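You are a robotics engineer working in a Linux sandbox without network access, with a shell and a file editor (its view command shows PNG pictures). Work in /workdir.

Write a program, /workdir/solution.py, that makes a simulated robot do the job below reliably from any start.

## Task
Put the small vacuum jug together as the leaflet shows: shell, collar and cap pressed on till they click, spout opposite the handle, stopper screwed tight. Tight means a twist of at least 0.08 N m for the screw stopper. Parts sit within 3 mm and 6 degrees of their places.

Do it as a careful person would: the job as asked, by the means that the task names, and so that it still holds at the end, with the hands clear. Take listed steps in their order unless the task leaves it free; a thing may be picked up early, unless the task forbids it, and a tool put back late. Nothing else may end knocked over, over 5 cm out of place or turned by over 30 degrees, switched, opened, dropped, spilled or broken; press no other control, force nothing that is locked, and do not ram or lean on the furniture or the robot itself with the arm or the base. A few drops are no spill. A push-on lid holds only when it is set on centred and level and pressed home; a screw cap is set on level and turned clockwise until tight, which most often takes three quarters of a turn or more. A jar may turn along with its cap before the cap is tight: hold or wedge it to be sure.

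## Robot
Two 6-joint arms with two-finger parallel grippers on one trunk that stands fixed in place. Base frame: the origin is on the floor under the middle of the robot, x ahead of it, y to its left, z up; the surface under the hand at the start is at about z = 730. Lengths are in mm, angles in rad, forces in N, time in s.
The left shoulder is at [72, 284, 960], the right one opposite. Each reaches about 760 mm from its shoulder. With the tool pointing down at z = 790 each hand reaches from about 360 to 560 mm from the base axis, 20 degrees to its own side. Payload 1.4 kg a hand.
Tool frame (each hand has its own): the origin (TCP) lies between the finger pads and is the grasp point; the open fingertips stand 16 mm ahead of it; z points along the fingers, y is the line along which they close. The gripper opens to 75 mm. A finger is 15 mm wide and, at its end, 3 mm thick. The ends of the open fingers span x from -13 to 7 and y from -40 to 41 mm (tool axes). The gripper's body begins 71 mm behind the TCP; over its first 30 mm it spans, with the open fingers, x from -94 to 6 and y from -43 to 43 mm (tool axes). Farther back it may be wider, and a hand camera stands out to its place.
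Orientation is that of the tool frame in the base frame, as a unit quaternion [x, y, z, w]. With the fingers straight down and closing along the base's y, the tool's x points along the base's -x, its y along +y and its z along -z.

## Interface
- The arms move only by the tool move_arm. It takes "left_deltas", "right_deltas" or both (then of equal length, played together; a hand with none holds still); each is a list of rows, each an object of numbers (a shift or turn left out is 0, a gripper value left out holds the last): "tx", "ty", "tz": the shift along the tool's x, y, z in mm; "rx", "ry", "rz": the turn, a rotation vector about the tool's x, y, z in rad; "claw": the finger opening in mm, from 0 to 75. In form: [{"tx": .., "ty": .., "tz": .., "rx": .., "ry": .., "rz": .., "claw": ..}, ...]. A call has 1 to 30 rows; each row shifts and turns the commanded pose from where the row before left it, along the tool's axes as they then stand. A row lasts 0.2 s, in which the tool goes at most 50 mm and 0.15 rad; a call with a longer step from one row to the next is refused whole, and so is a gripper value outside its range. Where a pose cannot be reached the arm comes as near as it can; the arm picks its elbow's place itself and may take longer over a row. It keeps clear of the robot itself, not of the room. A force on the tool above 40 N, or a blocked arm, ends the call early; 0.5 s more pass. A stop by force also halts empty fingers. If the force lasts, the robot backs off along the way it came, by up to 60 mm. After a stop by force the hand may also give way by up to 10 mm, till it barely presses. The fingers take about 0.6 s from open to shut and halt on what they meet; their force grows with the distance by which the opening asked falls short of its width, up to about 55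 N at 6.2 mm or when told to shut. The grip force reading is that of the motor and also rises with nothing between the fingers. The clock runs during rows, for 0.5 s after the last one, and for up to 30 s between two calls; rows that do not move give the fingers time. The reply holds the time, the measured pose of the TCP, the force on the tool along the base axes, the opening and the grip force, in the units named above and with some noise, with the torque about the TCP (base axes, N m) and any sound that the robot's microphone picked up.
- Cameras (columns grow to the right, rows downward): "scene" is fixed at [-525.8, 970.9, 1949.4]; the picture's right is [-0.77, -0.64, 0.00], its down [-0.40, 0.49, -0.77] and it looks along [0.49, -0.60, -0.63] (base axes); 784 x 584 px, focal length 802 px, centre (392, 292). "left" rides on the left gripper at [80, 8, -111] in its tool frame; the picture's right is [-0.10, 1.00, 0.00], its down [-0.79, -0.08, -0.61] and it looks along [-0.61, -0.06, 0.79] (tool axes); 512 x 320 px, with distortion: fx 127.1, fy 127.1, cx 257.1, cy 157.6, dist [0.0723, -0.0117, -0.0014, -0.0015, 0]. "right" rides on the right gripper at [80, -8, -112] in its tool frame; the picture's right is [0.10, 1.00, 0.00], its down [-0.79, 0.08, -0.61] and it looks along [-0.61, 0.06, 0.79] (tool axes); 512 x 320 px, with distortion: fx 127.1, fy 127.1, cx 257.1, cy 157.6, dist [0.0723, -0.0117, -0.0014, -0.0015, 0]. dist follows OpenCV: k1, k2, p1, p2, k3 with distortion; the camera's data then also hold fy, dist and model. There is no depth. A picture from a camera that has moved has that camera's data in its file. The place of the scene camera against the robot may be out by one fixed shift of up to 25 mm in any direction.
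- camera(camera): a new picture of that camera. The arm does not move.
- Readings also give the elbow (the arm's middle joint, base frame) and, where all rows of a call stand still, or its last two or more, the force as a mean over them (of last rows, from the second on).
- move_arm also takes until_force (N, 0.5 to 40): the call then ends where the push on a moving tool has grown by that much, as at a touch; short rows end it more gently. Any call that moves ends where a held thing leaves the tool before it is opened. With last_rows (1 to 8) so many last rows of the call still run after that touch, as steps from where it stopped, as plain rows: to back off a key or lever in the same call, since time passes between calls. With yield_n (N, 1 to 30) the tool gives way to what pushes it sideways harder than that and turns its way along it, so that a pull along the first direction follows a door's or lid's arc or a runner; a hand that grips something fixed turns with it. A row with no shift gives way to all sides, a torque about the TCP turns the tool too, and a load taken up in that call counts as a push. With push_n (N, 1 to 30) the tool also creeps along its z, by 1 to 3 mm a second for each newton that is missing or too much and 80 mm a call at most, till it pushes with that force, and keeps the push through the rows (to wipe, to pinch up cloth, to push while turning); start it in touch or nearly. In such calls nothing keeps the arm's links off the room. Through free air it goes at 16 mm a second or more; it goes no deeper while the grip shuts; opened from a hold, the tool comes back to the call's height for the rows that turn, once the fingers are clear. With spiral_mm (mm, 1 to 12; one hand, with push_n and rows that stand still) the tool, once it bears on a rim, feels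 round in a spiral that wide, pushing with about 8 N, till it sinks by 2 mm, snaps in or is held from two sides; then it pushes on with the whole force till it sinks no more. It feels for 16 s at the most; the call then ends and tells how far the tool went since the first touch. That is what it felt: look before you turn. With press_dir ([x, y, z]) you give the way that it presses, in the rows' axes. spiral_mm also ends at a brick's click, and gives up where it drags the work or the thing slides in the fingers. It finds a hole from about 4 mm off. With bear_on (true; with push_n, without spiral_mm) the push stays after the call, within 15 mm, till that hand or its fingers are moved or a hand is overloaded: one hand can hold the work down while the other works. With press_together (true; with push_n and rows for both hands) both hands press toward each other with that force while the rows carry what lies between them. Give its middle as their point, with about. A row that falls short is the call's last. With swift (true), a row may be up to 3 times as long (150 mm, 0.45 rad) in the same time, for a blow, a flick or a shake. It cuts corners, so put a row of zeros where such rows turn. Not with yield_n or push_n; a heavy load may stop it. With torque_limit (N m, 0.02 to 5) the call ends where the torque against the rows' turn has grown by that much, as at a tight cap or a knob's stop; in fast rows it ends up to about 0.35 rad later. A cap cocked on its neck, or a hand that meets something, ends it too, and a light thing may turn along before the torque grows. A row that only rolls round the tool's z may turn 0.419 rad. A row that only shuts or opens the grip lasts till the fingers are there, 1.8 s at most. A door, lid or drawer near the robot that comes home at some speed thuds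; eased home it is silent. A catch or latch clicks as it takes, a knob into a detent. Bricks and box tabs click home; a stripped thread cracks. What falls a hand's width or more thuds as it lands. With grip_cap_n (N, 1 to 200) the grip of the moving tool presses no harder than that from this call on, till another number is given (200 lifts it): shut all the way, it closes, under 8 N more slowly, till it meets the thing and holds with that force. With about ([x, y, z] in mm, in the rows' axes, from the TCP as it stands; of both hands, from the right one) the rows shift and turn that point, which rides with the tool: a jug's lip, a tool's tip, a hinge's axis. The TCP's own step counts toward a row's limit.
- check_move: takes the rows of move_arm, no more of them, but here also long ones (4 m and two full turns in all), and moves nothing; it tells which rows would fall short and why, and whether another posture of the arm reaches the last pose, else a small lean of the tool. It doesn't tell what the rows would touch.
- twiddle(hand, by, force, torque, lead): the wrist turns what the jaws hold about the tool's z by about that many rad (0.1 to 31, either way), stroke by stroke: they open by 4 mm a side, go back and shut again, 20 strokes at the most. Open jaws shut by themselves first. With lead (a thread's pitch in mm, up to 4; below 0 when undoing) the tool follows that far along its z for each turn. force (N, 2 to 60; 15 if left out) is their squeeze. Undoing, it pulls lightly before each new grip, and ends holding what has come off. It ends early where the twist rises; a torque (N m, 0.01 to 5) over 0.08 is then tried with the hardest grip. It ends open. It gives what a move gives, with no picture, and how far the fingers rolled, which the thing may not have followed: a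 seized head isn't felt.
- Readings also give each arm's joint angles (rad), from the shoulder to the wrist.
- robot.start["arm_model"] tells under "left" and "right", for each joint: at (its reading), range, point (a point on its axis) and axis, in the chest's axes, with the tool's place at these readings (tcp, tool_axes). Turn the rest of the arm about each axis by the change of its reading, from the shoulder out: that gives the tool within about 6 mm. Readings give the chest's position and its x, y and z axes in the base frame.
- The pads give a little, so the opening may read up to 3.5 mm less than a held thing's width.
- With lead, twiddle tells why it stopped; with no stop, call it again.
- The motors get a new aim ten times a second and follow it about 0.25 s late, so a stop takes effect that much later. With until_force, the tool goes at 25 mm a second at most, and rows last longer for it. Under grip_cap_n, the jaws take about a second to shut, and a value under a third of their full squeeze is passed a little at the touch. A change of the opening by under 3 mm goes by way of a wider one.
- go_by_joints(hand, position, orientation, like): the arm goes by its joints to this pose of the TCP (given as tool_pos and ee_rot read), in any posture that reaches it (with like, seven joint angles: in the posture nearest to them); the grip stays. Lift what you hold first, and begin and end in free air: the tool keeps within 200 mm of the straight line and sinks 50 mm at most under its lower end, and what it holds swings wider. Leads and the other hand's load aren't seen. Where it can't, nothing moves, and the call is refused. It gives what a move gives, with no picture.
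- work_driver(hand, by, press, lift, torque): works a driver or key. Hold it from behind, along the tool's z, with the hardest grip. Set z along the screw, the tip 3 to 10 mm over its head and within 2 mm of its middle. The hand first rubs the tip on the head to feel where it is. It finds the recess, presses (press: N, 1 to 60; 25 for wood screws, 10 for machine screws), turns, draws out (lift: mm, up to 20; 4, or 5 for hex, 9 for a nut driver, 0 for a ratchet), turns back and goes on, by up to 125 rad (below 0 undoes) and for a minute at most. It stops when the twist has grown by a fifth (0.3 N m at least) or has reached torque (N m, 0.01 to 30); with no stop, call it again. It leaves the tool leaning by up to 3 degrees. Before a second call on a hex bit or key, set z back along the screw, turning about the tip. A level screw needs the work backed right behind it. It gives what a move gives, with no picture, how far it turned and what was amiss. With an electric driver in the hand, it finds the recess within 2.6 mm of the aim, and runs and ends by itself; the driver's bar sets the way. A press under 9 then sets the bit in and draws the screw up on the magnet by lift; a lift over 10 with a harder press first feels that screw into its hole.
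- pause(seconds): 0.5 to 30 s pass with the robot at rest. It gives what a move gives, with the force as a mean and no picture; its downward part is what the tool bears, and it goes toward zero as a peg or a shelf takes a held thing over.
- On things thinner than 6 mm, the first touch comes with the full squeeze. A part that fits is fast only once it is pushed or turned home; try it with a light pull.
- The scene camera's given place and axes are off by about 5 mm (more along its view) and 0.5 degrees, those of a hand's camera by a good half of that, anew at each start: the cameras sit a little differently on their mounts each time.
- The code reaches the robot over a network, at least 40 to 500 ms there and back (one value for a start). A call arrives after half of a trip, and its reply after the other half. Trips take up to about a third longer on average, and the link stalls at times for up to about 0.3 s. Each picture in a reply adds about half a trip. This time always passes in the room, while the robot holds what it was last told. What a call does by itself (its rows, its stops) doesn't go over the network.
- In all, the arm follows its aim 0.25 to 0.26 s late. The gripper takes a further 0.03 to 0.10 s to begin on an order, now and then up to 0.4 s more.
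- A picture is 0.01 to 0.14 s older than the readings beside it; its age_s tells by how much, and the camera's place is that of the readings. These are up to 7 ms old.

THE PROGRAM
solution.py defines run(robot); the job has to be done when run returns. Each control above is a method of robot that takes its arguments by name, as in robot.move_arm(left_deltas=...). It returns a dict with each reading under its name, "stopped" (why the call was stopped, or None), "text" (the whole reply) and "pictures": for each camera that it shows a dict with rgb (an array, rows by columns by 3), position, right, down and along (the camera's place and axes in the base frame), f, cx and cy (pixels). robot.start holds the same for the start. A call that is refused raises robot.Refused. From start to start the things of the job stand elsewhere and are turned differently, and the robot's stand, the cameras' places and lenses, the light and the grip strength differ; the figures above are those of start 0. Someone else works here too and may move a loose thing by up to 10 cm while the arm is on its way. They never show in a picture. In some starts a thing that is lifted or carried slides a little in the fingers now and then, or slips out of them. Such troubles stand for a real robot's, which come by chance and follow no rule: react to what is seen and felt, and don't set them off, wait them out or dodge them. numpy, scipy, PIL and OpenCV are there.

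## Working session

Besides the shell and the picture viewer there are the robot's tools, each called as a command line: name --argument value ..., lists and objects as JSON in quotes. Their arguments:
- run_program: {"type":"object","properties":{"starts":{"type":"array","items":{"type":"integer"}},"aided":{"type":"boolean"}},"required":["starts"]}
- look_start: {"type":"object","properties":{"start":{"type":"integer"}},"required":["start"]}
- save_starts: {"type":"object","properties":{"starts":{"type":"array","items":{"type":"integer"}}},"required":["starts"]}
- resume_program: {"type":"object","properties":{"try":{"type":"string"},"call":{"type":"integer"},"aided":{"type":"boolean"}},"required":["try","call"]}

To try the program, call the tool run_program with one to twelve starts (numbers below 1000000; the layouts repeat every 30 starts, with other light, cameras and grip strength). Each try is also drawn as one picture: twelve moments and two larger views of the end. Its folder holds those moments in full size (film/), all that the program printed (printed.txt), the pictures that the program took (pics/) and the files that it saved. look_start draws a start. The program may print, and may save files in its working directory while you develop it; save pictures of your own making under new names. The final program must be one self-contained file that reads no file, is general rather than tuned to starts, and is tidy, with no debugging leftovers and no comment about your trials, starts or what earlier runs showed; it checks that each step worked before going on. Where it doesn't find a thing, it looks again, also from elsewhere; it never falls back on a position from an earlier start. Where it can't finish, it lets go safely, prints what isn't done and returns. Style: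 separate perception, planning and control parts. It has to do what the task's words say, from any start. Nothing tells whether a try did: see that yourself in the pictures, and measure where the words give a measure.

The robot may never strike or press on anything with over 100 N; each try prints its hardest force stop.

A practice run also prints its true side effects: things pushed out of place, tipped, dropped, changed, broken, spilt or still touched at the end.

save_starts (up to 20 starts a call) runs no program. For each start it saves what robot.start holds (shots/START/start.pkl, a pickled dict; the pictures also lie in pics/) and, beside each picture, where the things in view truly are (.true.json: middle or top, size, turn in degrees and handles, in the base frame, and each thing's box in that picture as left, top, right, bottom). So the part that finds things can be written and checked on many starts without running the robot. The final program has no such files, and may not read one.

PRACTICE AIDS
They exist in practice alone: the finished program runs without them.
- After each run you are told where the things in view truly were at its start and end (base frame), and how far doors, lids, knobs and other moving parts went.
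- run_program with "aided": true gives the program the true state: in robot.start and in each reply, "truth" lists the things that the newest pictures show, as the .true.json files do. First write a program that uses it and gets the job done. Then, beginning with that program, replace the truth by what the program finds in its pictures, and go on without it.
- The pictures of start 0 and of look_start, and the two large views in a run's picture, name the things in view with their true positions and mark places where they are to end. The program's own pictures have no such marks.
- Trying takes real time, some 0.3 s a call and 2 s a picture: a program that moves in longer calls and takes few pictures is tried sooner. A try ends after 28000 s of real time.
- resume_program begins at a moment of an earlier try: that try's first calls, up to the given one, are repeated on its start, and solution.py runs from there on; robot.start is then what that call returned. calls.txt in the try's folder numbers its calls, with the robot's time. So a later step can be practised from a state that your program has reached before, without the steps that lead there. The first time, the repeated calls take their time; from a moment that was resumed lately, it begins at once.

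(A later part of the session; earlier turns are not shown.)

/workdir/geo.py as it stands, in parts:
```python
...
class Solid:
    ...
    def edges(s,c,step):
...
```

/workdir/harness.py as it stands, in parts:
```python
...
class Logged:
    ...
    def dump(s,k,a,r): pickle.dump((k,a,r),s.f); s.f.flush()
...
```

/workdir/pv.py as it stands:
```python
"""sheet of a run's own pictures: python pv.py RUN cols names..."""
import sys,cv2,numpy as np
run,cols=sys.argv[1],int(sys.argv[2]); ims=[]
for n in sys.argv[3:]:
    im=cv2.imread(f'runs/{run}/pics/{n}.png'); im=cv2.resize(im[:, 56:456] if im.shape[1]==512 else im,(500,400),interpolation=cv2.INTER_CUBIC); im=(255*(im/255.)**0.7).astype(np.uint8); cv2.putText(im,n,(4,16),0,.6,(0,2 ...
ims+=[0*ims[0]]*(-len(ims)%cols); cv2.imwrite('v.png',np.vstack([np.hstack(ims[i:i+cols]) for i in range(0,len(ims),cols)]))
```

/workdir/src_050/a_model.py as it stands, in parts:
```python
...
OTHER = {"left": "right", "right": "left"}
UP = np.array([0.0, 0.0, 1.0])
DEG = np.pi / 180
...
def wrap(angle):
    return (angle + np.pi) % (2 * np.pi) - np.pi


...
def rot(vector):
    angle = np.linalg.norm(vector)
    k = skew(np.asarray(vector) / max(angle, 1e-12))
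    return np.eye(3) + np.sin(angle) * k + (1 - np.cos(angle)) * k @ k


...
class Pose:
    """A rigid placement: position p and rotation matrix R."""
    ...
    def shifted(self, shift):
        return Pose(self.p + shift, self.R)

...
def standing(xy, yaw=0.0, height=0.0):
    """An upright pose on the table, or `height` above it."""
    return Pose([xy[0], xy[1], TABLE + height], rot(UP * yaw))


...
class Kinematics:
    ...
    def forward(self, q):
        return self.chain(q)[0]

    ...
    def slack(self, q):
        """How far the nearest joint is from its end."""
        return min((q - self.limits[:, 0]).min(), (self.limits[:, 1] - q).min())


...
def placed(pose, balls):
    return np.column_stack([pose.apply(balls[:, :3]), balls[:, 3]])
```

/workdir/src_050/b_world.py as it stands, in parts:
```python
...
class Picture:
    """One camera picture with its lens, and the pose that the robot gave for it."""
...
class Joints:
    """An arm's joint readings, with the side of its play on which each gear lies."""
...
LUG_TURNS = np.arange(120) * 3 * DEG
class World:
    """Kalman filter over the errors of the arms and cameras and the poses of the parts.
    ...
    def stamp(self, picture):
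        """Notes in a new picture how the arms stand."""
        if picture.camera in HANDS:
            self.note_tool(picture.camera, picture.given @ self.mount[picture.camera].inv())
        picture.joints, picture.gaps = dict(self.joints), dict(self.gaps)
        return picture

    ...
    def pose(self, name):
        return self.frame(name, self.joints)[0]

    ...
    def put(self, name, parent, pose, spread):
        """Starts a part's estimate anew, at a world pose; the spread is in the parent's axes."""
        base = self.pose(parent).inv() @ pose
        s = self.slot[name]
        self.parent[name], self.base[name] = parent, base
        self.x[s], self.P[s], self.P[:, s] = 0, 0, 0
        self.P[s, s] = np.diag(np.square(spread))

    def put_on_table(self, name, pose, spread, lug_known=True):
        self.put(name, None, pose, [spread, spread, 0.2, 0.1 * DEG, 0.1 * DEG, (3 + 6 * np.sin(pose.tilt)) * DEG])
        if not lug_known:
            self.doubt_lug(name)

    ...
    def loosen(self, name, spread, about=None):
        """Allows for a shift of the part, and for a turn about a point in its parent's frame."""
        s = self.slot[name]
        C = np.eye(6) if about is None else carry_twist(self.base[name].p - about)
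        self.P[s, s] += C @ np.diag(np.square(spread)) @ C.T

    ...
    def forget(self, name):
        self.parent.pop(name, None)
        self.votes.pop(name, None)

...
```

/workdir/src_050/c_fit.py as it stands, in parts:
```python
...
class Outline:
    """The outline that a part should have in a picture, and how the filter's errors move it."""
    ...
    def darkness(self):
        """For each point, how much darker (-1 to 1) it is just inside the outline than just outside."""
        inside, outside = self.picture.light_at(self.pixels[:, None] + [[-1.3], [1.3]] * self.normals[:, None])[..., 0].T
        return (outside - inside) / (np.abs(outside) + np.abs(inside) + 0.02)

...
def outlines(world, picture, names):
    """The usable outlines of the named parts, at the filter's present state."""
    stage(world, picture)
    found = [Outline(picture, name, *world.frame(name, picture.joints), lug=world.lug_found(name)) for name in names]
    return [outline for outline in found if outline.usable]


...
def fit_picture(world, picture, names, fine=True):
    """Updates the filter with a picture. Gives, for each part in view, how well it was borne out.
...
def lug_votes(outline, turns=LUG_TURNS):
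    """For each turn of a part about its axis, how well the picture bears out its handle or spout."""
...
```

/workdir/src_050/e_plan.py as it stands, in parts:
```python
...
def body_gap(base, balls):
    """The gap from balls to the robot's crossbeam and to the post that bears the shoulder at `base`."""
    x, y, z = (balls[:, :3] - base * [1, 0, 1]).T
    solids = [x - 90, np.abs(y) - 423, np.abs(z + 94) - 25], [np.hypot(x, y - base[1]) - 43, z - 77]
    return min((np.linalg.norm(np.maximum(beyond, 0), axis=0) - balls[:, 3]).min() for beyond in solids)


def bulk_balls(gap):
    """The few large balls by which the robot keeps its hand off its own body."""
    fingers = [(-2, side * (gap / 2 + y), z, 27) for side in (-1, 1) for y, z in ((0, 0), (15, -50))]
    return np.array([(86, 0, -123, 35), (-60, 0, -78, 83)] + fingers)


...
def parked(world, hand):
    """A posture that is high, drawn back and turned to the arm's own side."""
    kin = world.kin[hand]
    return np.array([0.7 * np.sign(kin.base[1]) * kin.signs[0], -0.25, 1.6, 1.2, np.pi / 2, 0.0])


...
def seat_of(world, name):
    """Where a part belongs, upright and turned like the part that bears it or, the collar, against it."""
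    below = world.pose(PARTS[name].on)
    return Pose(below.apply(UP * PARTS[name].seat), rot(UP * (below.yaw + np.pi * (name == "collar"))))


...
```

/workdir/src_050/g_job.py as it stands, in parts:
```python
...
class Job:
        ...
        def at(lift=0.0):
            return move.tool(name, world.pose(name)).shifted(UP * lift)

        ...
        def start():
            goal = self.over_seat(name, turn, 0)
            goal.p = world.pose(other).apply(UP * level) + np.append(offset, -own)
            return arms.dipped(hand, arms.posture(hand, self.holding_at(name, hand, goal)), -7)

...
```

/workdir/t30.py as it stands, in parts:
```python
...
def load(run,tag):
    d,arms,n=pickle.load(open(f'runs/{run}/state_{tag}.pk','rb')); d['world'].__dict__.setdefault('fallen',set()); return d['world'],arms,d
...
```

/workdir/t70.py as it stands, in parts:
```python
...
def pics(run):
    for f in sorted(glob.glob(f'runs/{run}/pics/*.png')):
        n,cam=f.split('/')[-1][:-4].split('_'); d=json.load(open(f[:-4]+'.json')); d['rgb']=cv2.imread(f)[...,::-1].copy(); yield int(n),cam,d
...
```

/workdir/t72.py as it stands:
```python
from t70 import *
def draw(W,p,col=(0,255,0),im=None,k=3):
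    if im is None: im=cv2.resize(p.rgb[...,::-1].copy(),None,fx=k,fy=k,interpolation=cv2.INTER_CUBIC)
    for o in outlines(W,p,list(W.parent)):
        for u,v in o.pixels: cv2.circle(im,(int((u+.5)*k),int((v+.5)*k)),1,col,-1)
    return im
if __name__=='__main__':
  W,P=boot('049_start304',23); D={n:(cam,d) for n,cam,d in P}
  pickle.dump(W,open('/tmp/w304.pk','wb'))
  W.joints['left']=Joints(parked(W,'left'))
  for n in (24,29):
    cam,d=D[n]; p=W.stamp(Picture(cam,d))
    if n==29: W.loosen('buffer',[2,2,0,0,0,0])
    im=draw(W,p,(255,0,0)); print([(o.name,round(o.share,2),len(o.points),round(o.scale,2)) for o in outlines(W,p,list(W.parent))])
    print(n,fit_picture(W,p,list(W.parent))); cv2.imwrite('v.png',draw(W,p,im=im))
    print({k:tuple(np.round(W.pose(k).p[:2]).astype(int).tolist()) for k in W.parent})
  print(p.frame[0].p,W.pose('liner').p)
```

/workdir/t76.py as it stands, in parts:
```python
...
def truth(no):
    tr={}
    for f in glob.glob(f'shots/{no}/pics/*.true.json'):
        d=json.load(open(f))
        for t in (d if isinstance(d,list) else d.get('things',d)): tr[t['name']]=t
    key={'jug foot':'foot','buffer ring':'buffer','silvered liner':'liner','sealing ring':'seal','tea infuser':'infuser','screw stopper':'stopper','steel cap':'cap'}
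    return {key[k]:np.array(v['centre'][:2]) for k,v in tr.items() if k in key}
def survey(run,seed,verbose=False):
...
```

```bash
cd /workdir; cat /tmp/surv.txt | cut -c1-70; for r in 312 336; do echo $r; ls runs/052_start$r/pics/*.png | xargs -n1 basename | sed 's/.png//' | tr '\n' ' '; echo; done; sed -n 312,340p src/g_job.py
```

```text
049_start302 1 missing [] err 6.6 spread 3.8 [0, 0, 0, 1, 1, -2, 4, 0,
049_start303 1 missing [] err 6.4 spread 1.9 [0, 0, 0, 1, -1, -3, 9, -
049_start305 1 missing [] err 8.6 spread 2.2 [-1, 0, -1, 5, -1, 0, 10,
049_start306 1 missing [] err 6.5 spread 1.3 [0, 1, 0, -1, 2, 1, -9, -
049_start307 1 missing [] err 6.3 spread 1.3 [0, 1, -1, -1, 1, 6, 3, 5
049_start308 1 missing [] err 5.6 spread 1.7 [-1, 1, 0, 1, -2, -2, 4, 
312
000_left 000_right 000_scene 004_scene 007_left 010_left 013_left 017_right 020_right 023_right 028_right 029_scene 035_left 039_left 046_left 048_left 057_left 064_left 067_left 072_left 076_right 077_left 081_right 082_left 089_right 090_left 095_left 096_right 097_scene 100_left 104_left 113_left 117_right 118_left 121_right 122_left 132_right 133_left 137_left 138_right 139_scene 142_left 145_left 150_left 154_right 155_left 163_right 164_left 170_right 171_left 180_right 181_left 200_left 201_right 202_scene 207_left 210_left 215_left 220_right 221_left 224_right 225_left 229_right 230_left 234_left 235_right 236_scene 242_left 245_left 250_left 255_right 256_left 260_right 261_left 273_left 274_right 279_left 281_left 283_left 288_scene 289_left 290_right 291_left 292_scene 294_left 296_left 299_left 302_left 311_left 312_scene 316_left 319_left 325_scene 326_left 327_right 328_left 329_right 330_scene 333_scene 335_left 337_left 339_left 342_right 344_right 347_right 350_right 351_scene 356_left 359_left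 363_left 369_right 370_left 375_right 376_left 387_right 388_left 392_left 393_right 394_scene 399_left 402_left 407_left 413_right 414_left 417_right 418_left 425_left 426_right 433_left 434_right 439_left 440_right 464_left 465_right 487_left 488_right 512_left 513_right 556_left 557_right 558_scene 563_left 566_left 570_left 574_right 575_left 578_right 579_left 596_left 597_right 
336
000_left 000_right 000_scene 004_scene 007_left 010_left 013_left 017_right 020_right 023_right 024_scene 029_right 033_right 038_right 041_right 053_right 058_left 062_left 068_left 075_right 076_left 079_right 080_left 089_right 090_left 103_right 104_left 115_right 116_left 124_right 125_left 131_right 132_left 140_right 141_left 147_right 148_left 152_left 153_right 154_scene 157_left 160_left 166_left 169_right 170_left 174_right 175_left 180_right 181_left 186_left 187_right 188_scene 191_left 197_scene 198_left 199_right 200_right 201_left 202_scene 205_scene 206_scene 209_left 212_left 217_left 221_right 222_left 228_right 229_left 244_left 245_right 246_scene 250_left 253_left 258_left 261_right 262_left 265_right 266_left 271_right 272_left 276_left 277_right 278_scene 281_left 284_left 288_left 293_right 294_left 297_right 298_left 312_left 313_right 316_left 318_left 320_left 326_scene 327_left 328_right 329_left 330_scene 332_left 334_left 336_left 341_scene 342_left 343_right 344_left 345_scene 347_left 349_left 352_left 355_left 363_left 364_scene 367_right 370_right 376_right 382_left 383_right 387_left 388_right 402_left 403_right 407_right 408_left 409_scene 412_right 415_right 426_scene 427_left 428_right 429_right 430_scene 433_right 436_right 440_right 444_left 445_right 447_left 448_right 456_right 457_left 462_left 463_right 467_left 468_right 491_left 492_right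 514_left 515_right 539_left 540_right 580_left 581_right 582_scene 585_right 588_right 593_right 598_left 599_right 602_left 603_right 618_right 619_left 
        while (height := self.height(name)) > level + 3:
            self.arms.glide(hand, self.holding_at(name, hand, self.over_seat(name, turn, max(height - 16, level))))
            if height - self.height(name) < 1.5:
                break

    def press(self, name, hand, forces):
        """Bears on the part with growing force, till it clicks. Tells whether it has."""
        arms, q = self.arms, self.arms.read(hand)
        per_newton = arms.strain(hand, self.world.pose(name).p, -UP)
        with contextlib.suppress(Trouble):
            for before, force in zip((0,) + forces, forces):
                if not self.clicked:
                    arms.sway(hand, [q + per_newton * before, q + per_newton * force], 2, strength=1.1)
        return self.clicked

    def listen(self):
        self.hushed = len(self.arms.heard)

    @property
    def clicked(self):
        return "snap" in self.arms.heard[self.hushed:]

    @property
    def gaping(self):
        """Whether a joint that should hold by now has not clicked, or has popped apart since."""
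        return sum(PARTS[name].clicks for name in self.fitted) > self.arms.heard.count("snap") - self.arms.heard.count("pop")

    def set_on(self, name, hand, turn):
        """Takes the held part to its place. Stopper and collar are only laid on, and centre themselves."""
```

View /workdir/runs/052_start318/film.png

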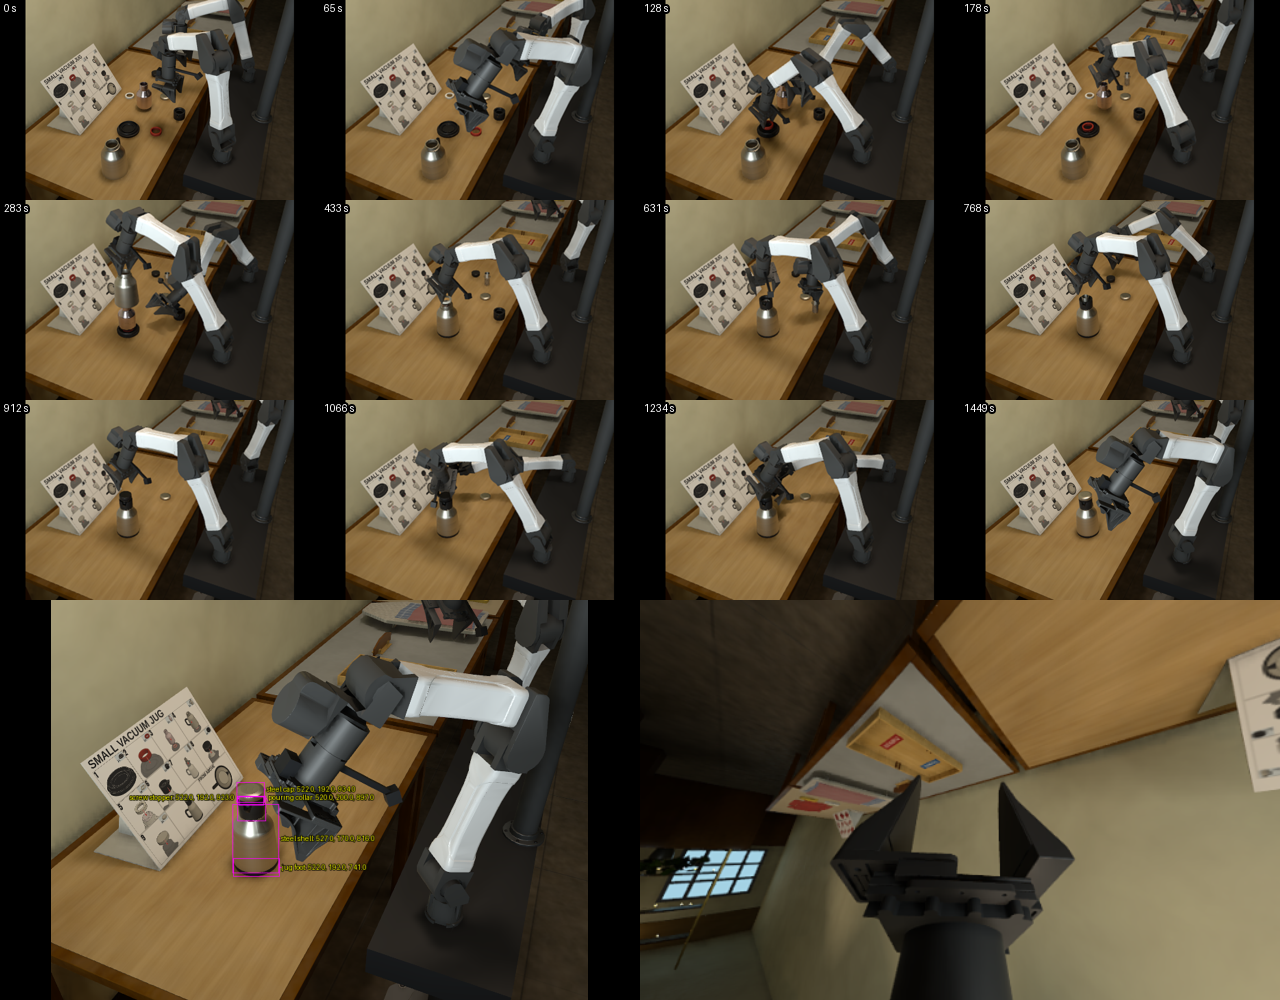

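```bash
cd /workdir; python pv.py 052_start312 5 279_left 281_left 283_left 294_left 296_left; cp v.png /tmp/v1.png; python pv.py 052_start336 5 316_left 318_left 320_left 332_left 334_left 336_left 347_left 349_left 352_left 355_left; python -c "
import cv2,numpy as np
cv2.imwrite('v.png',np.vstack([cv2.imread('/tmp/v1.png'),cv2.imread('v.png')]))"
```

```text
(no output)
```

View /workdir/v.png

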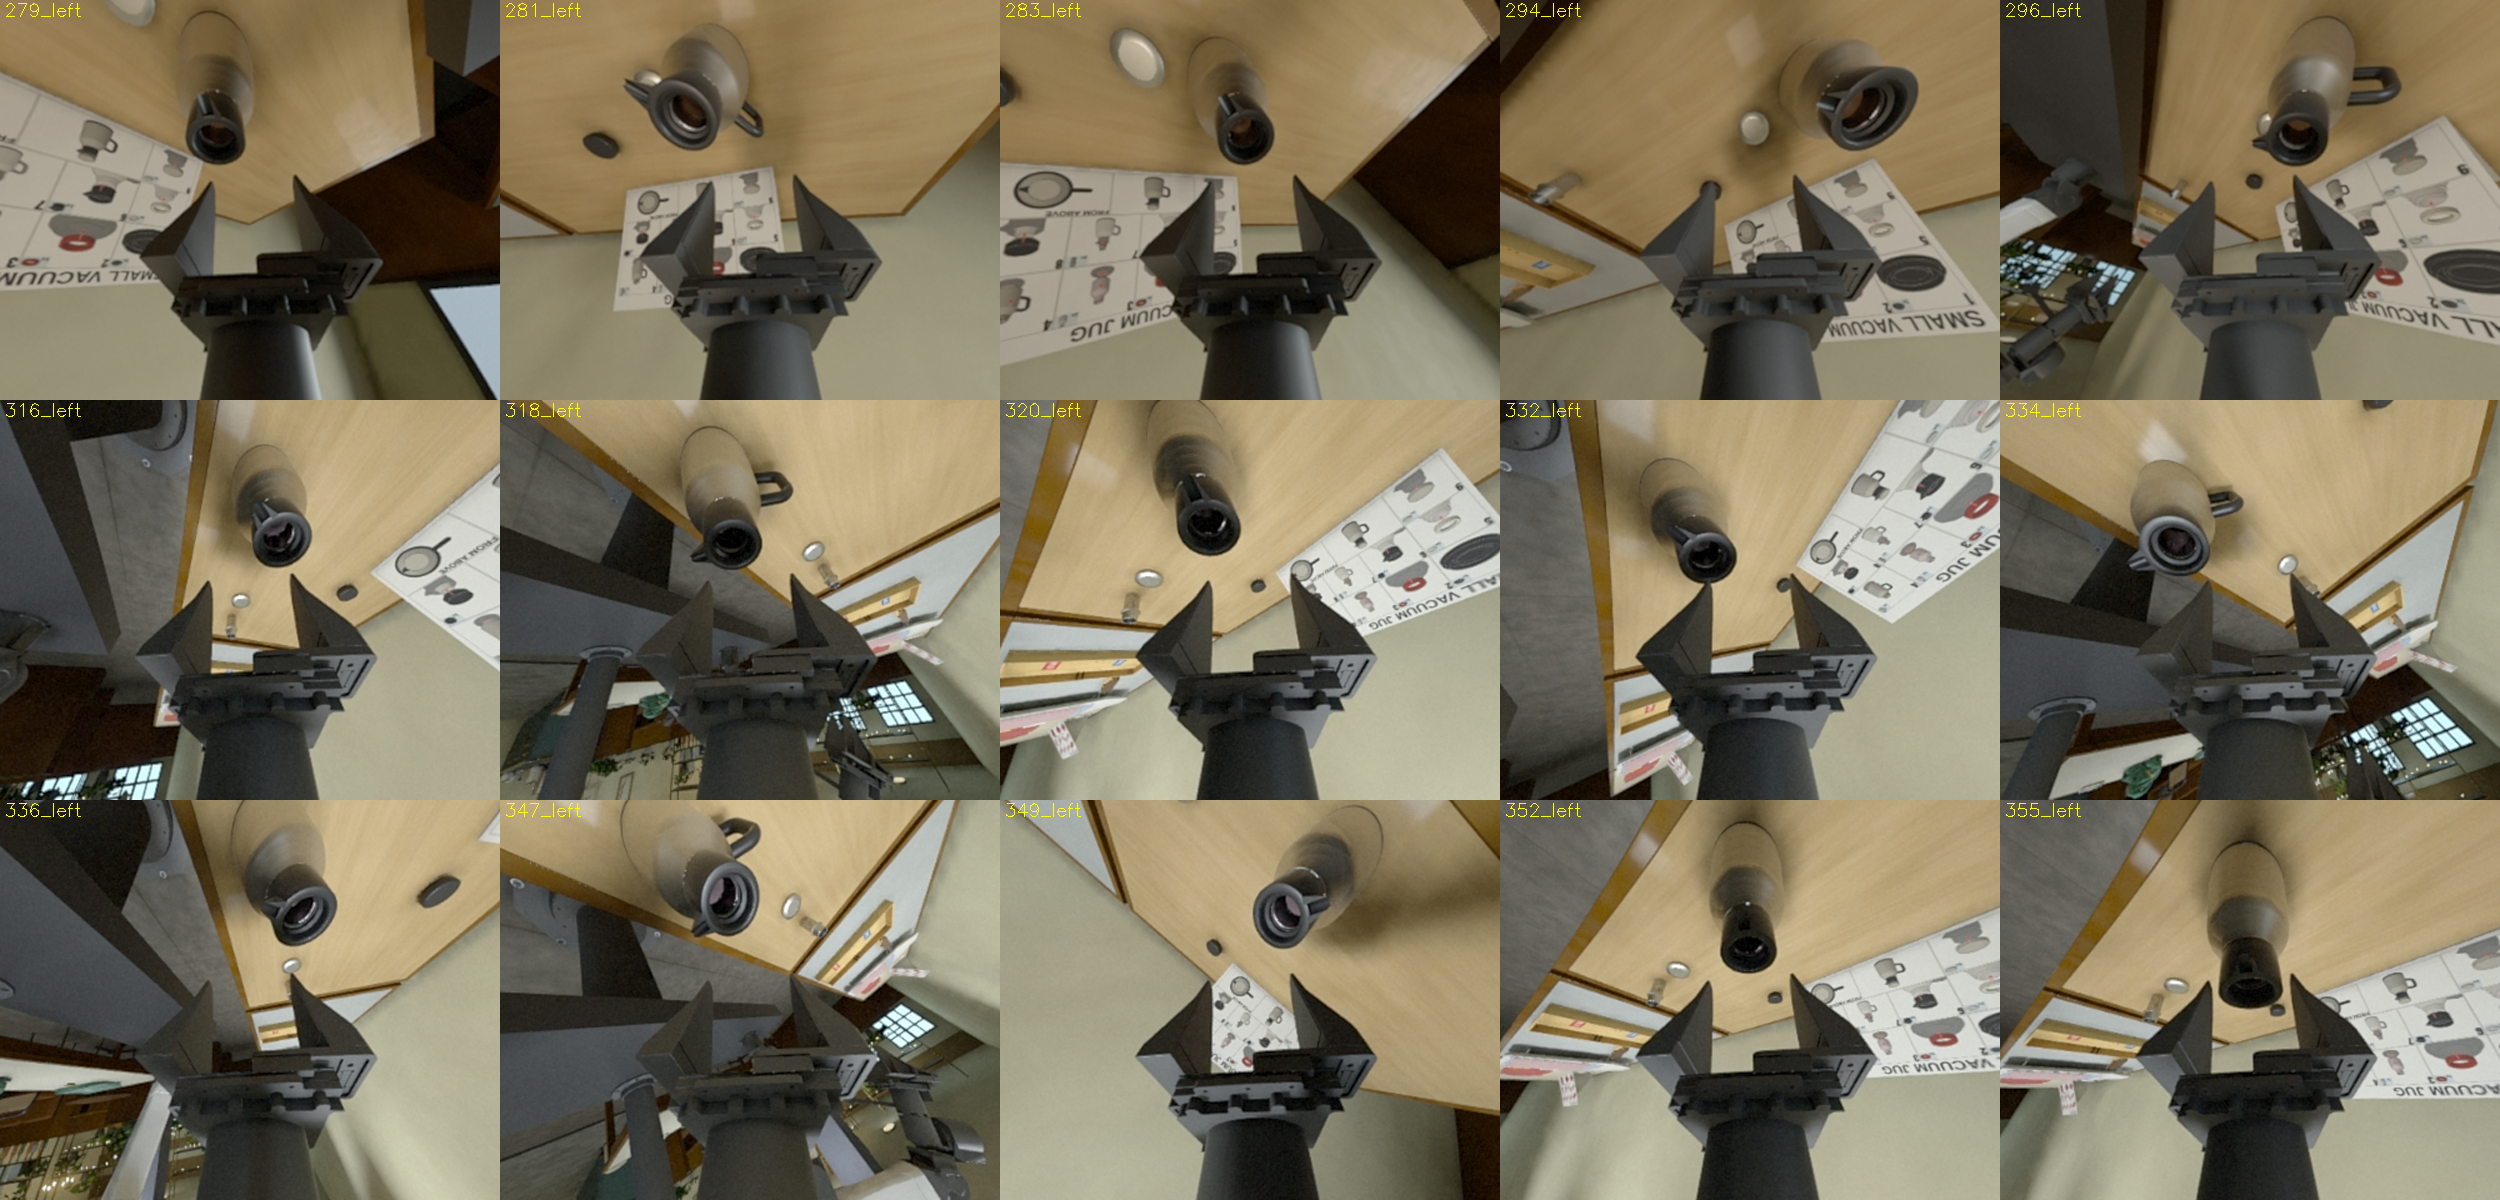

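save_starts --starts '[312,336,319,318]'

```text
shots/312: start.pkl, pics/000_scene.true.json, pics/000_right.true.json, pics/000_left.true.json
shots/336: start.pkl, pics/000_scene.true.json, pics/000_right.true.json, pics/000_left.true.json
shots/319: start.pkl, pics/000_scene.true.json, pics/000_right.true.json, pics/000_left.true.json
shots/318: start.pkl, pics/000_scene.true.json, pics/000_right.true.json, pics/000_left.true.json
```

```bash
cd /workdir; pkill -f t76.py; cat > t80.py <<'E'
from t76 import *
run=sys.argv[1]; xy=eval(sys.argv[2]); yaw=float(sys.argv[3])*DEG; lo,hi=int(sys.argv[4]),int(sys.argv[5])
W,s=survey(run,0); tr=truth(run.split('start')[1]); off=np.mean([W.pose(k).p[:2]-tr[k] for k in tr],0)
for n in ('buffer','liner','shell','seal','collar','foot'): W.forget(n)
W.put_on_table('foot',standing(np.array(xy)+off),3)
W.put('shell','foot',Pose(W.pose('foot').p+12*UP,rot(UP*(yaw+np.pi))),[.5,.5,.3,.005,.005,.05])
W.put('collar','shell',seat_of(W,'collar').shifted(UP*2),[1,1,2,.02,.02,.05]); out=[]
for n,cam,d in pics(run):
    if not lo<=n<=hi or cam=='scene': continue
    W.joints[OTHER[cam]]=Joints(parked(W,OTHER[cam])); p=W.stamp(Picture(cam,d)); W.loosen('foot',[.3,.3,0,0,0,0]); W.loosen('collar',[.2,.2,1,0,0,0])
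    v=fit_picture(W,p,list(W.parent))
    for ol in outlines(W,p,['collar']):
        if v['collar'][0]>0.25:
            feats=[]
            for t in LUG_TURNS:
                lug=Outline(p,'collar',ol.pose@Pose(R=rot(UP*t)),body=False,lug=True)
                if len(lug.points):
                    bins=np.round(np.arctan2(*lug.normals.T[::-1])/np.pi*8).astype(int)%8; at=np.clip(np.round(lug.pixels).astype(int),0,p.size-1)
                    feats.append((lug.darkness(),p.edges[bins,at[:,1],at[:,0]],lug.weights,lug.ids))
                else: feats.append(None)
            out.append((n,cam,wrap(ol.pose.yaw-yaw)/DEG,feats)); vt=lug_votes(ol)
            print(n,cam,'sup %.2f yaw %.1f vote0 %.1f best %.1f at %.0f'%(v['collar'][0],wrap(ol.pose.yaw-yaw)/DEG,vt[0],vt.max(),wrap(LUG_TURNS[vt.argmax()])/DEG),flush=True)
pickle.dump(out,open(f'/tmp/lug_{run}.pk','wb'))
E
export OMP_NUM_THREADS=1; python t80.py 052_start312 "(372,244)" -139 273 327 > /tmp/a.txt 2>&1 & python t80.py 052_start336 "(391,40)" 147 312 363 >/tmp/b.txt 2>&1; wait; cat /tmp/a.txt /tmp/b.txt; grep -n -A32 "def lug_outline" src/a_model.py
```

```text
Traceback (most recent call last):
  File "/workdir/t80.py", line 3, in <module>
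    W,s=survey(run,0); tr=truth(run.split('start')[1]); off=np.mean([W.pose(k).p[:2]-tr[k] for k in tr],0)
                                                                     ~~~~~~^^^
  File "/workdir/src/b_world.py", line 180, in pose
    return self.frame(name, self.joints)[0]
           ~~~~~~~~~~^^^^^^^^^^^^^^^^^^^
  File "/workdir/src/b_world.py", line 155, in frame
    return self.child(*self.frame(self.parent[name], joints), self.base[name], self.slot[name])
                                  ~~~~~~~~~~~^^^^^^
KeyError: 'infuser'
312 left sup 0.66 yaw -0.1 vote0 -0.2 best 2.9 at 21
313 right sup 0.74 yaw 0.2 vote0 9.4 best 9.8 at 3
316 left sup 0.73 yaw -1.1 vote0 -0.3 best 0.1 at -45
318 left sup 0.66 yaw 0.8 vote0 3.2 best 6.9 at 3
320 left sup 0.73 yaw 0.8 vote0 -0.1 best 0.1 at 30
327 left sup 0.73 yaw 0.8 vote0 -0.1 best 0.2 at 30
329 left sup 0.75 yaw 0.8 vote0 -0.1 best 0.0 at 30
332 left sup 0.76 yaw 0.8 vote0 -0.7 best 2.1 at 129
334 left sup 0.78 yaw 1.0 vote0 -7.2 best 0.6 at -69
336 left sup 0.85 yaw 1.1 vote0 0.7 best 2.3 at 3
342 left sup 0.85 yaw 1.4 vote0 1.0 best 2.1 at 3
344 left sup 0.85 yaw 1.5 vote0 1.0 best 2.3 at 3
347 left sup 0.75 yaw 1.9 vote0 7.3 best 7.5 at 3
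349 left sup 0.91 yaw 2.0 vote0 1.6 best 1.6 at 0
352 left sup 0.73 yaw 2.0 vote0 0.0 best 0.0 at 0
355 left sup 0.69 yaw 2.0 vote0 0.0 best 3.9 at -141
363 left sup 0.72 yaw 2.0 vote0 0.0 best 0.0 at 0
192:    def lug_outline(self, eye, spacing):
193-        """The same for the handle or the spout, where it stands out from the body."""
194-        edges = []
195-        if len(self.beak):
196-            middle = self.beak.mean(0)
197-            across = np.linalg.svd((middle - eye)[None])[2][1:]
198-            ring = self.beak[ConvexHull(unit(self.beak - eye) @ across.T).vertices]
199-            for a, b in zip(ring, np.roll(ring, -1, 0)):
200-                out = unit(np.cross(b - a, a - eye))
201-                edges.append((a, b, out * np.sign(out @ (a - middle))))
202-        else:
203-            spine = self.tube[:, [0, 0, 1]] * [1, 0, 1]
204-            for a, b, r in zip(spine, spine[1:], self.tube[:, 2]):
205-                out = unit(np.cross(b - a, a - eye))
206-                edges += [(a + side * r * out, b + side * r * out, side * out) for side in (-1, 1)]
207-        found = []
208-        for a, b, out in edges:
209-            count = 1 + int(np.linalg.norm(np.cross(b - a, unit(a - eye))) / spacing)
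210-            found.append((a + (b - a) * ((np.arange(count) + 0.5) / count)[:, None], np.tile(unit(b - a), (count, 1)),
211-                          np.tile(out, (count, 1)), np.full(count, 0.7), np.full(count, LUG)))
212-        columns = [np.concatenate(f) for f in zip(*found)]
213-        behind = 200 if self.colour == "black" else 0
214-        seen = ~crosses(self.cover, columns[0] + behind * unit(columns[0] - eye), eye)
215-        return [column[seen] for column in columns]
216-
217-    def skin(self, eye):
218-        """Points over the visible surface, with their normals and weights by how well the eye sees them."""
219-        found = []
220-        for corner, step, normal in zip(self.profile, self.steps, self.normals):
221-            rings = 1 + int(np.linalg.norm(step) / (0.25 * self.bound))
222-            for r, z in corner + step * ((np.arange(rings) + 0.5) / rings)[:, None]:
223-                a = heading(eye) + np.linspace(0, 2 * np.pi, 4 + 2 * int(r / 4), endpoint=False)
224-                radial = np.stack([np.cos(a), np.sin(a), 0 * a], 1)
```

```bash
cd /workdir; python - <<'E'
import json,glob,numpy as np
for f in sorted(glob.glob('/workdir/runs/052_start319/pics/*.json')):
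    n=f.split('/')[-1][:-5]
    if 120<int(n[:3])<260:
        d=json.load(open(f)); print(n,np.round(d['position']).astype(int).tolist() if 'scene' not in n else '',end=' | ')
E
```

```text
123_left [494, 382, 937] | 135_scene  | 136_left [493, 382, 974] | 137_right [261, 88, 899] | 138_right [261, 88, 899] | 139_left [493, 382, 974] | 140_scene  | 141_scene  | 144_left [502, 362, 991] | 147_left [520, 370, 955] | 159_scene  | 160_left [522, 367, 958] | 161_right [261, 87, 898] | 162_right [261, 87, 898] | 163_left [522, 367, 958] | 164_scene  | 165_scene  | 171_left [506, 412, 994] | 173_left [470, 600, 921] | 176_left [491, 357, 952] | 179_left [540, 393, 1013] | 182_left [470, 418, 961] | 185_left [469, 418, 924] | 190_left [471, 418, 947] | 195_right [265, 114, 926] | 196_left [379, 376, 1101] | 203_right [265, 113, 924] | 204_left [380, 377, 972] | 211_right [264, 113, 923] | 212_left [380, 376, 971] | 232_left [383, 375, 979] | 233_right [263, 112, 920] | 234_scene  | 239_left [290, -66, 853] | 242_left [293, -63, 816] | 249_left [295, -67, 839] | 254_right [370, 80, 955] | 255_left [321, 290, 987] | 258_right [371, 80, 955] | 259_left [320, 291, 976] | 
```

View /workdir/runs/052_start319/film.png

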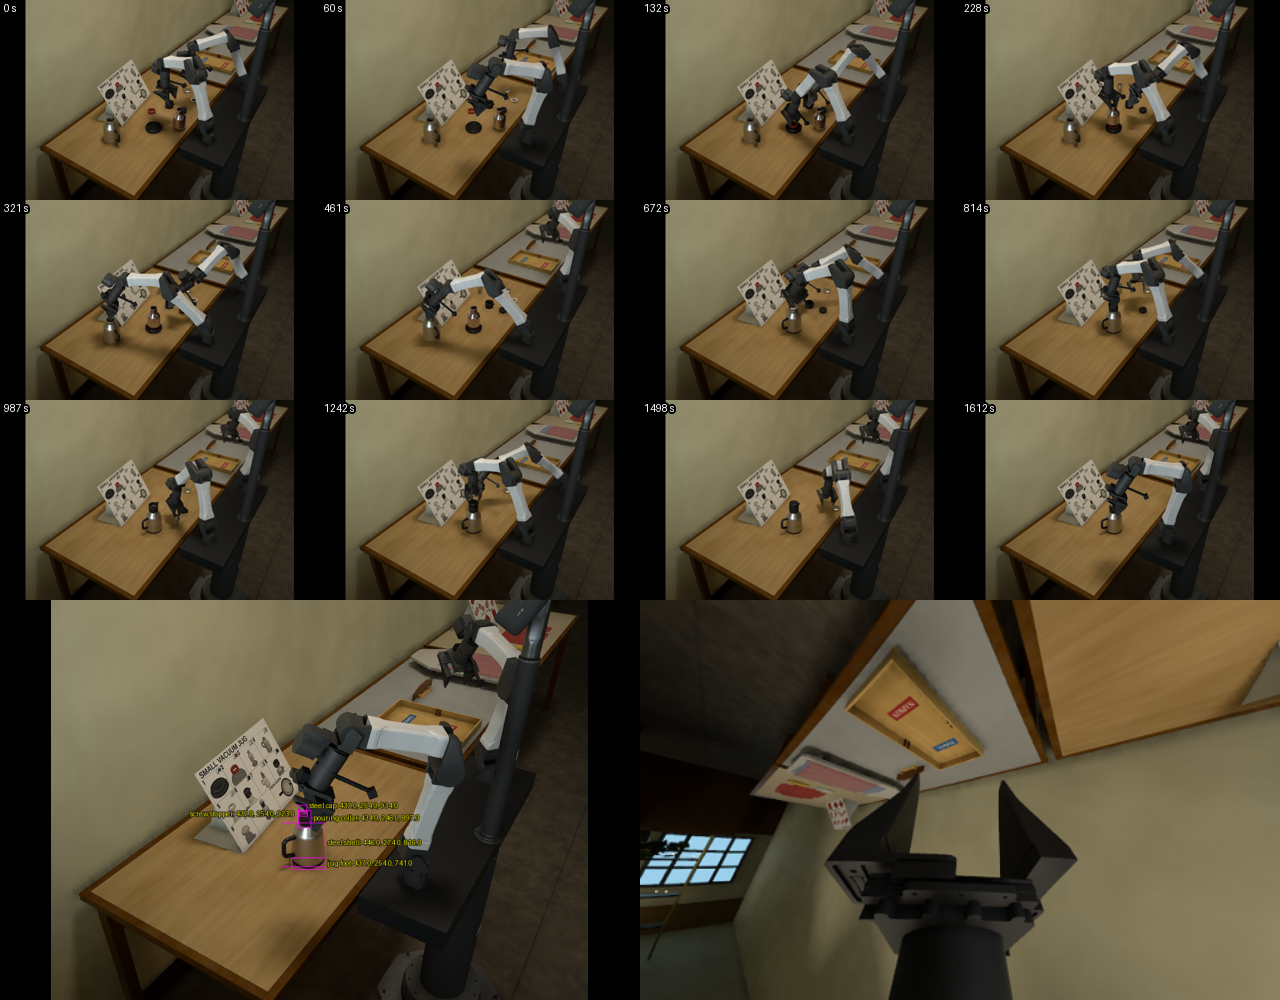

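```bash
cd /workdir; ls runs/052_start319/pics | grep -E "^1[12].*png" | tr '\n' ' '; python pv.py 052_start319 4 123_left 135_scene 136_left 144_left 147_left 160_left 182_left 185_left; sed -n 96,150p runs/052_start319/calls.txt | tr '\n' '|'
```

```text
110_left.png 114_left.png 115_right.png 116_scene.png 119_left.png 123_left.png 96 286.5 s move_arm|97 286.8 s camera|98 290.9 s move_arm|99 294.4 s move_arm|100 298.1 s move_arm|101 301.7 s move_arm|102 305.4 s move_arm|103 306.8 s move_arm|104 309.9 s move_arm|105 311.3 s move_arm|106 312.7 s move_arm|107 314.1 s move_arm|108 314.4 s camera|109 315.3 s camera|110 315.9 s camera|111 316.6 s camera|112 317.5 s camera|113 318.5 s camera|114 321.0 s camera|115 324.1 s move_arm|116 326.0 s move_arm|117 326.4 s camera|118 330.6 s move_arm|119 334.2 s move_arm|120 334.5 s camera|121 338.4 s move_arm|122 342.1 s move_arm|123 345.7 s move_arm|124 349.3 s move_arm|125 353.0 s move_arm|126 354.5 s move_arm|127 355.9 s move_arm|128 357.3 s move_arm|129 358.7 s move_arm|130 359.1 s camera|131 360.0 s camera|132 360.7 s camera|133 361.5 s camera|134 367.0 s camera|135 370.7 s camera|136 379.0 s camera|137 387.0 s move_arm|138 388.7 s move_arm|139 396.2 s move_arm|140 399.5 s move_arm|141 399.9 s camera|142 406.3 s move_arm|143 406.6 s camera|144 414.1 s move_arm|145 417.1 s move_arm|146 417.5 s camera|147 436.8 s move_arm|148 437.1 s camera|149 440.8 s move_arm|150 446.0 s move_arm|
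```

View /workdir/v.png

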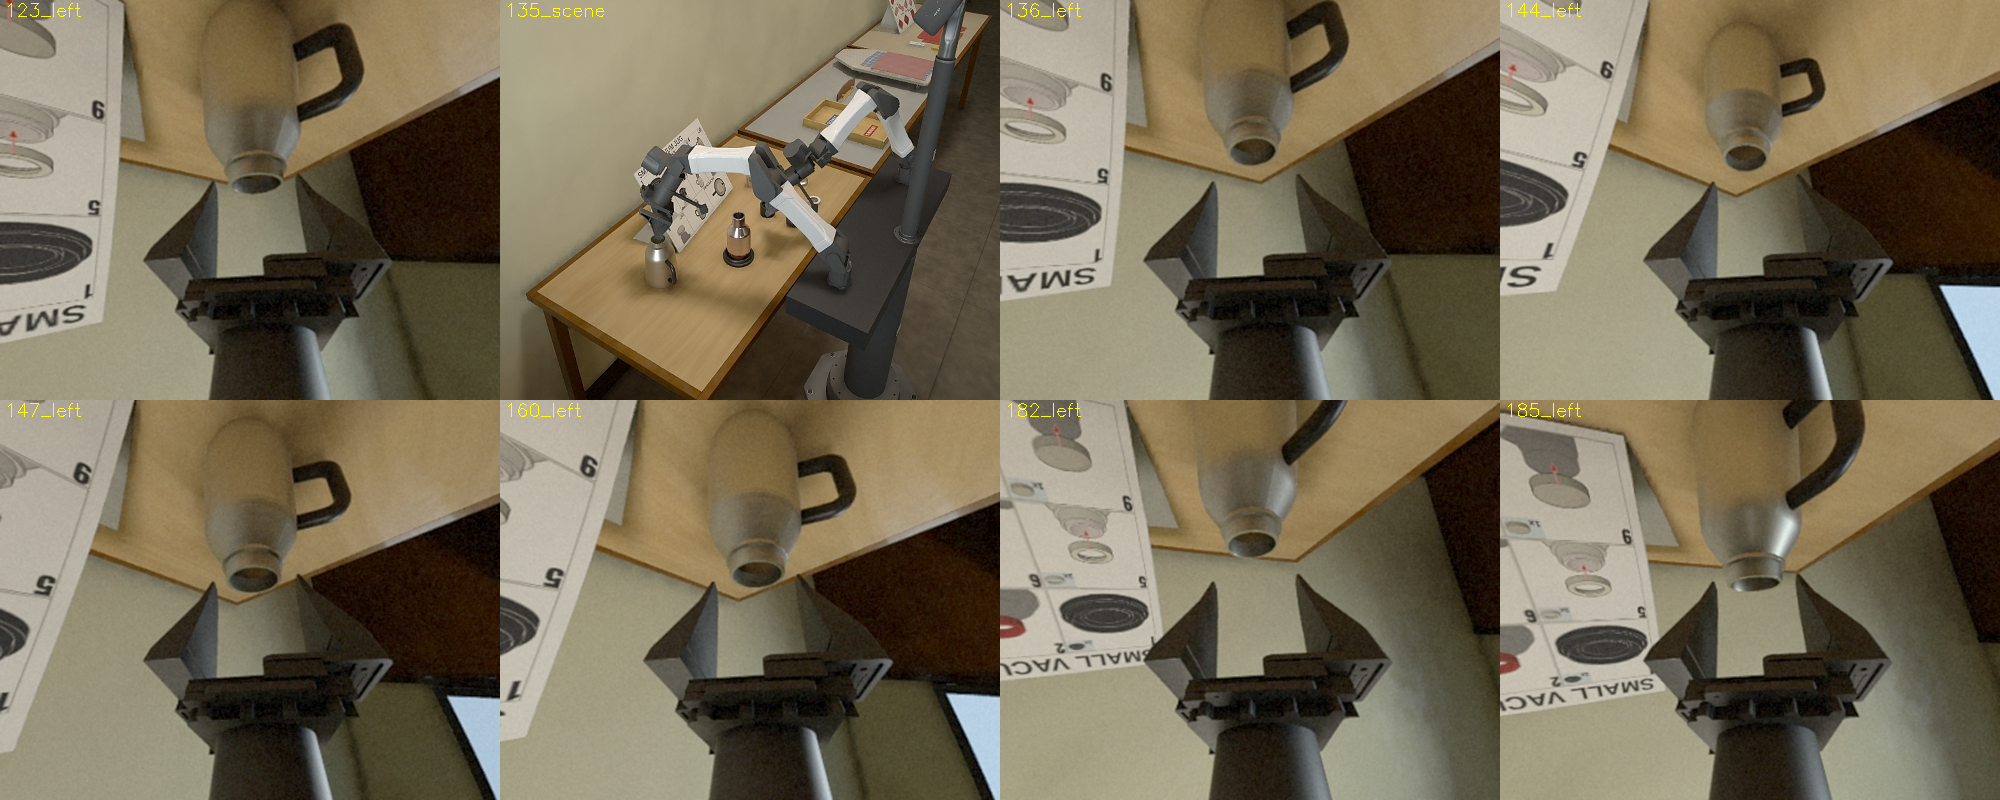

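```bash
cd /workdir; cat > t81.py <<'E'
from t76 import *
for run,ns in (('052_start319',(119,123,136,139,144,147,160,182,185,190)),('052_start336',(412,415,427,428,429,433,436,440))):
    W=World(pickle.load(open(f'shots/{run[-3:]}/start.pkl','rb')))
    for n,cam,d in pics(run):
        if n in ns:
            W.stamp(Picture(cam,d)); q=W.joints[cam].q; t=W.kin[cam].forward(q)
            print(n,cam,np.round(q/DEG,1),np.round(t.p,1),'slack %.1f'%(W.kin[cam].slack(q)/DEG),'body %.0f'%body_gap(W.kin[cam].base,placed(t,bulk_balls(75))))
E
OMP_NUM_THREADS=1 python t81.py
```

```text
119 left [-14.3  44.4  58.8  41.2 105.2  21.3] [598.2 466.1 932.4] slack 40.1 body 326
123 left [-13.5  44.9  65.4  33.9 105.4  21.6] [600.6 459.7 900. ] slack 46.7 body 317
136 left [-13.6  44.3  58.1  42.2 105.7  21.7] [598.6 460.2 936.3] slack 39.4 body 328
139 left [-13.5  44.3  58.1  42.2 105.8  21.7] [598.7 460.2 936.9] slack 39.3 body 328
144 left [-13.7  50.7  43.4  59.2 108.2  35.1] [586.5 457.4 939.1] slack 24.6 body 346
147 left [-14.1  57.2  39.7  56.3 107.8  35. ] [604.6 465.  902.9] slack 20.9 body 351
160 left [-13.8  56.1  40.9  55.1 108.   35.2] [607.2 462.5 907.8] slack 22.1 body 353
182 left [-15.6  35.8  75.7  23.8  95.4   4.3] [598.  462.6 938.5] slack 56.9 body 297
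185 left [-15.6  37.6  81.3  16.7  95.4   4.2] [597.  462.8 901.3] slack 62.5 body 285
190 left [-15.5  36.4  77.9  20.7  95.5   4.2] [599.1 463.1 925.4] slack 59.2 body 293
412 right [16.6 80.9 26.9 20.2 91.8  1.2] [ 726.6 -106.   800.5] slack 8.2 body 396
415 right [16.9 86.3 25.  16.6 91.5  1.2] [ 727.3 -101.4  761.6] slack 6.2 body 398
427 left [  5.5   1.2 148.2  -6.6  58.   62.8] [350.7 150.4 876.5] slack 26.8 body 109
428 right [16.8 80.3 28.4 19.3 91.6  1.2] [ 725.2 -102.7  799.8] slack 9.6 body 395
429 right [16.8 80.4 28.3 19.4 91.6  1.2] [ 725.3 -102.7  799.9] slack 9.5 body 395
433 right [16.7 80.7 26.9 20.1 90.4  0.9] [ 726.7 -101.2  804.2] slack 8.1 body 397
436 right [16.6 84.7 29.1 15.1 90.7  0.5] [ 722.4 -104.2  755.5] slack 10.3 body 395
440 right [16.5 82.8 27.9 18.1 90.5  0.6] [ 723.8 -104.   777.8] slack 9.1 body 395
```

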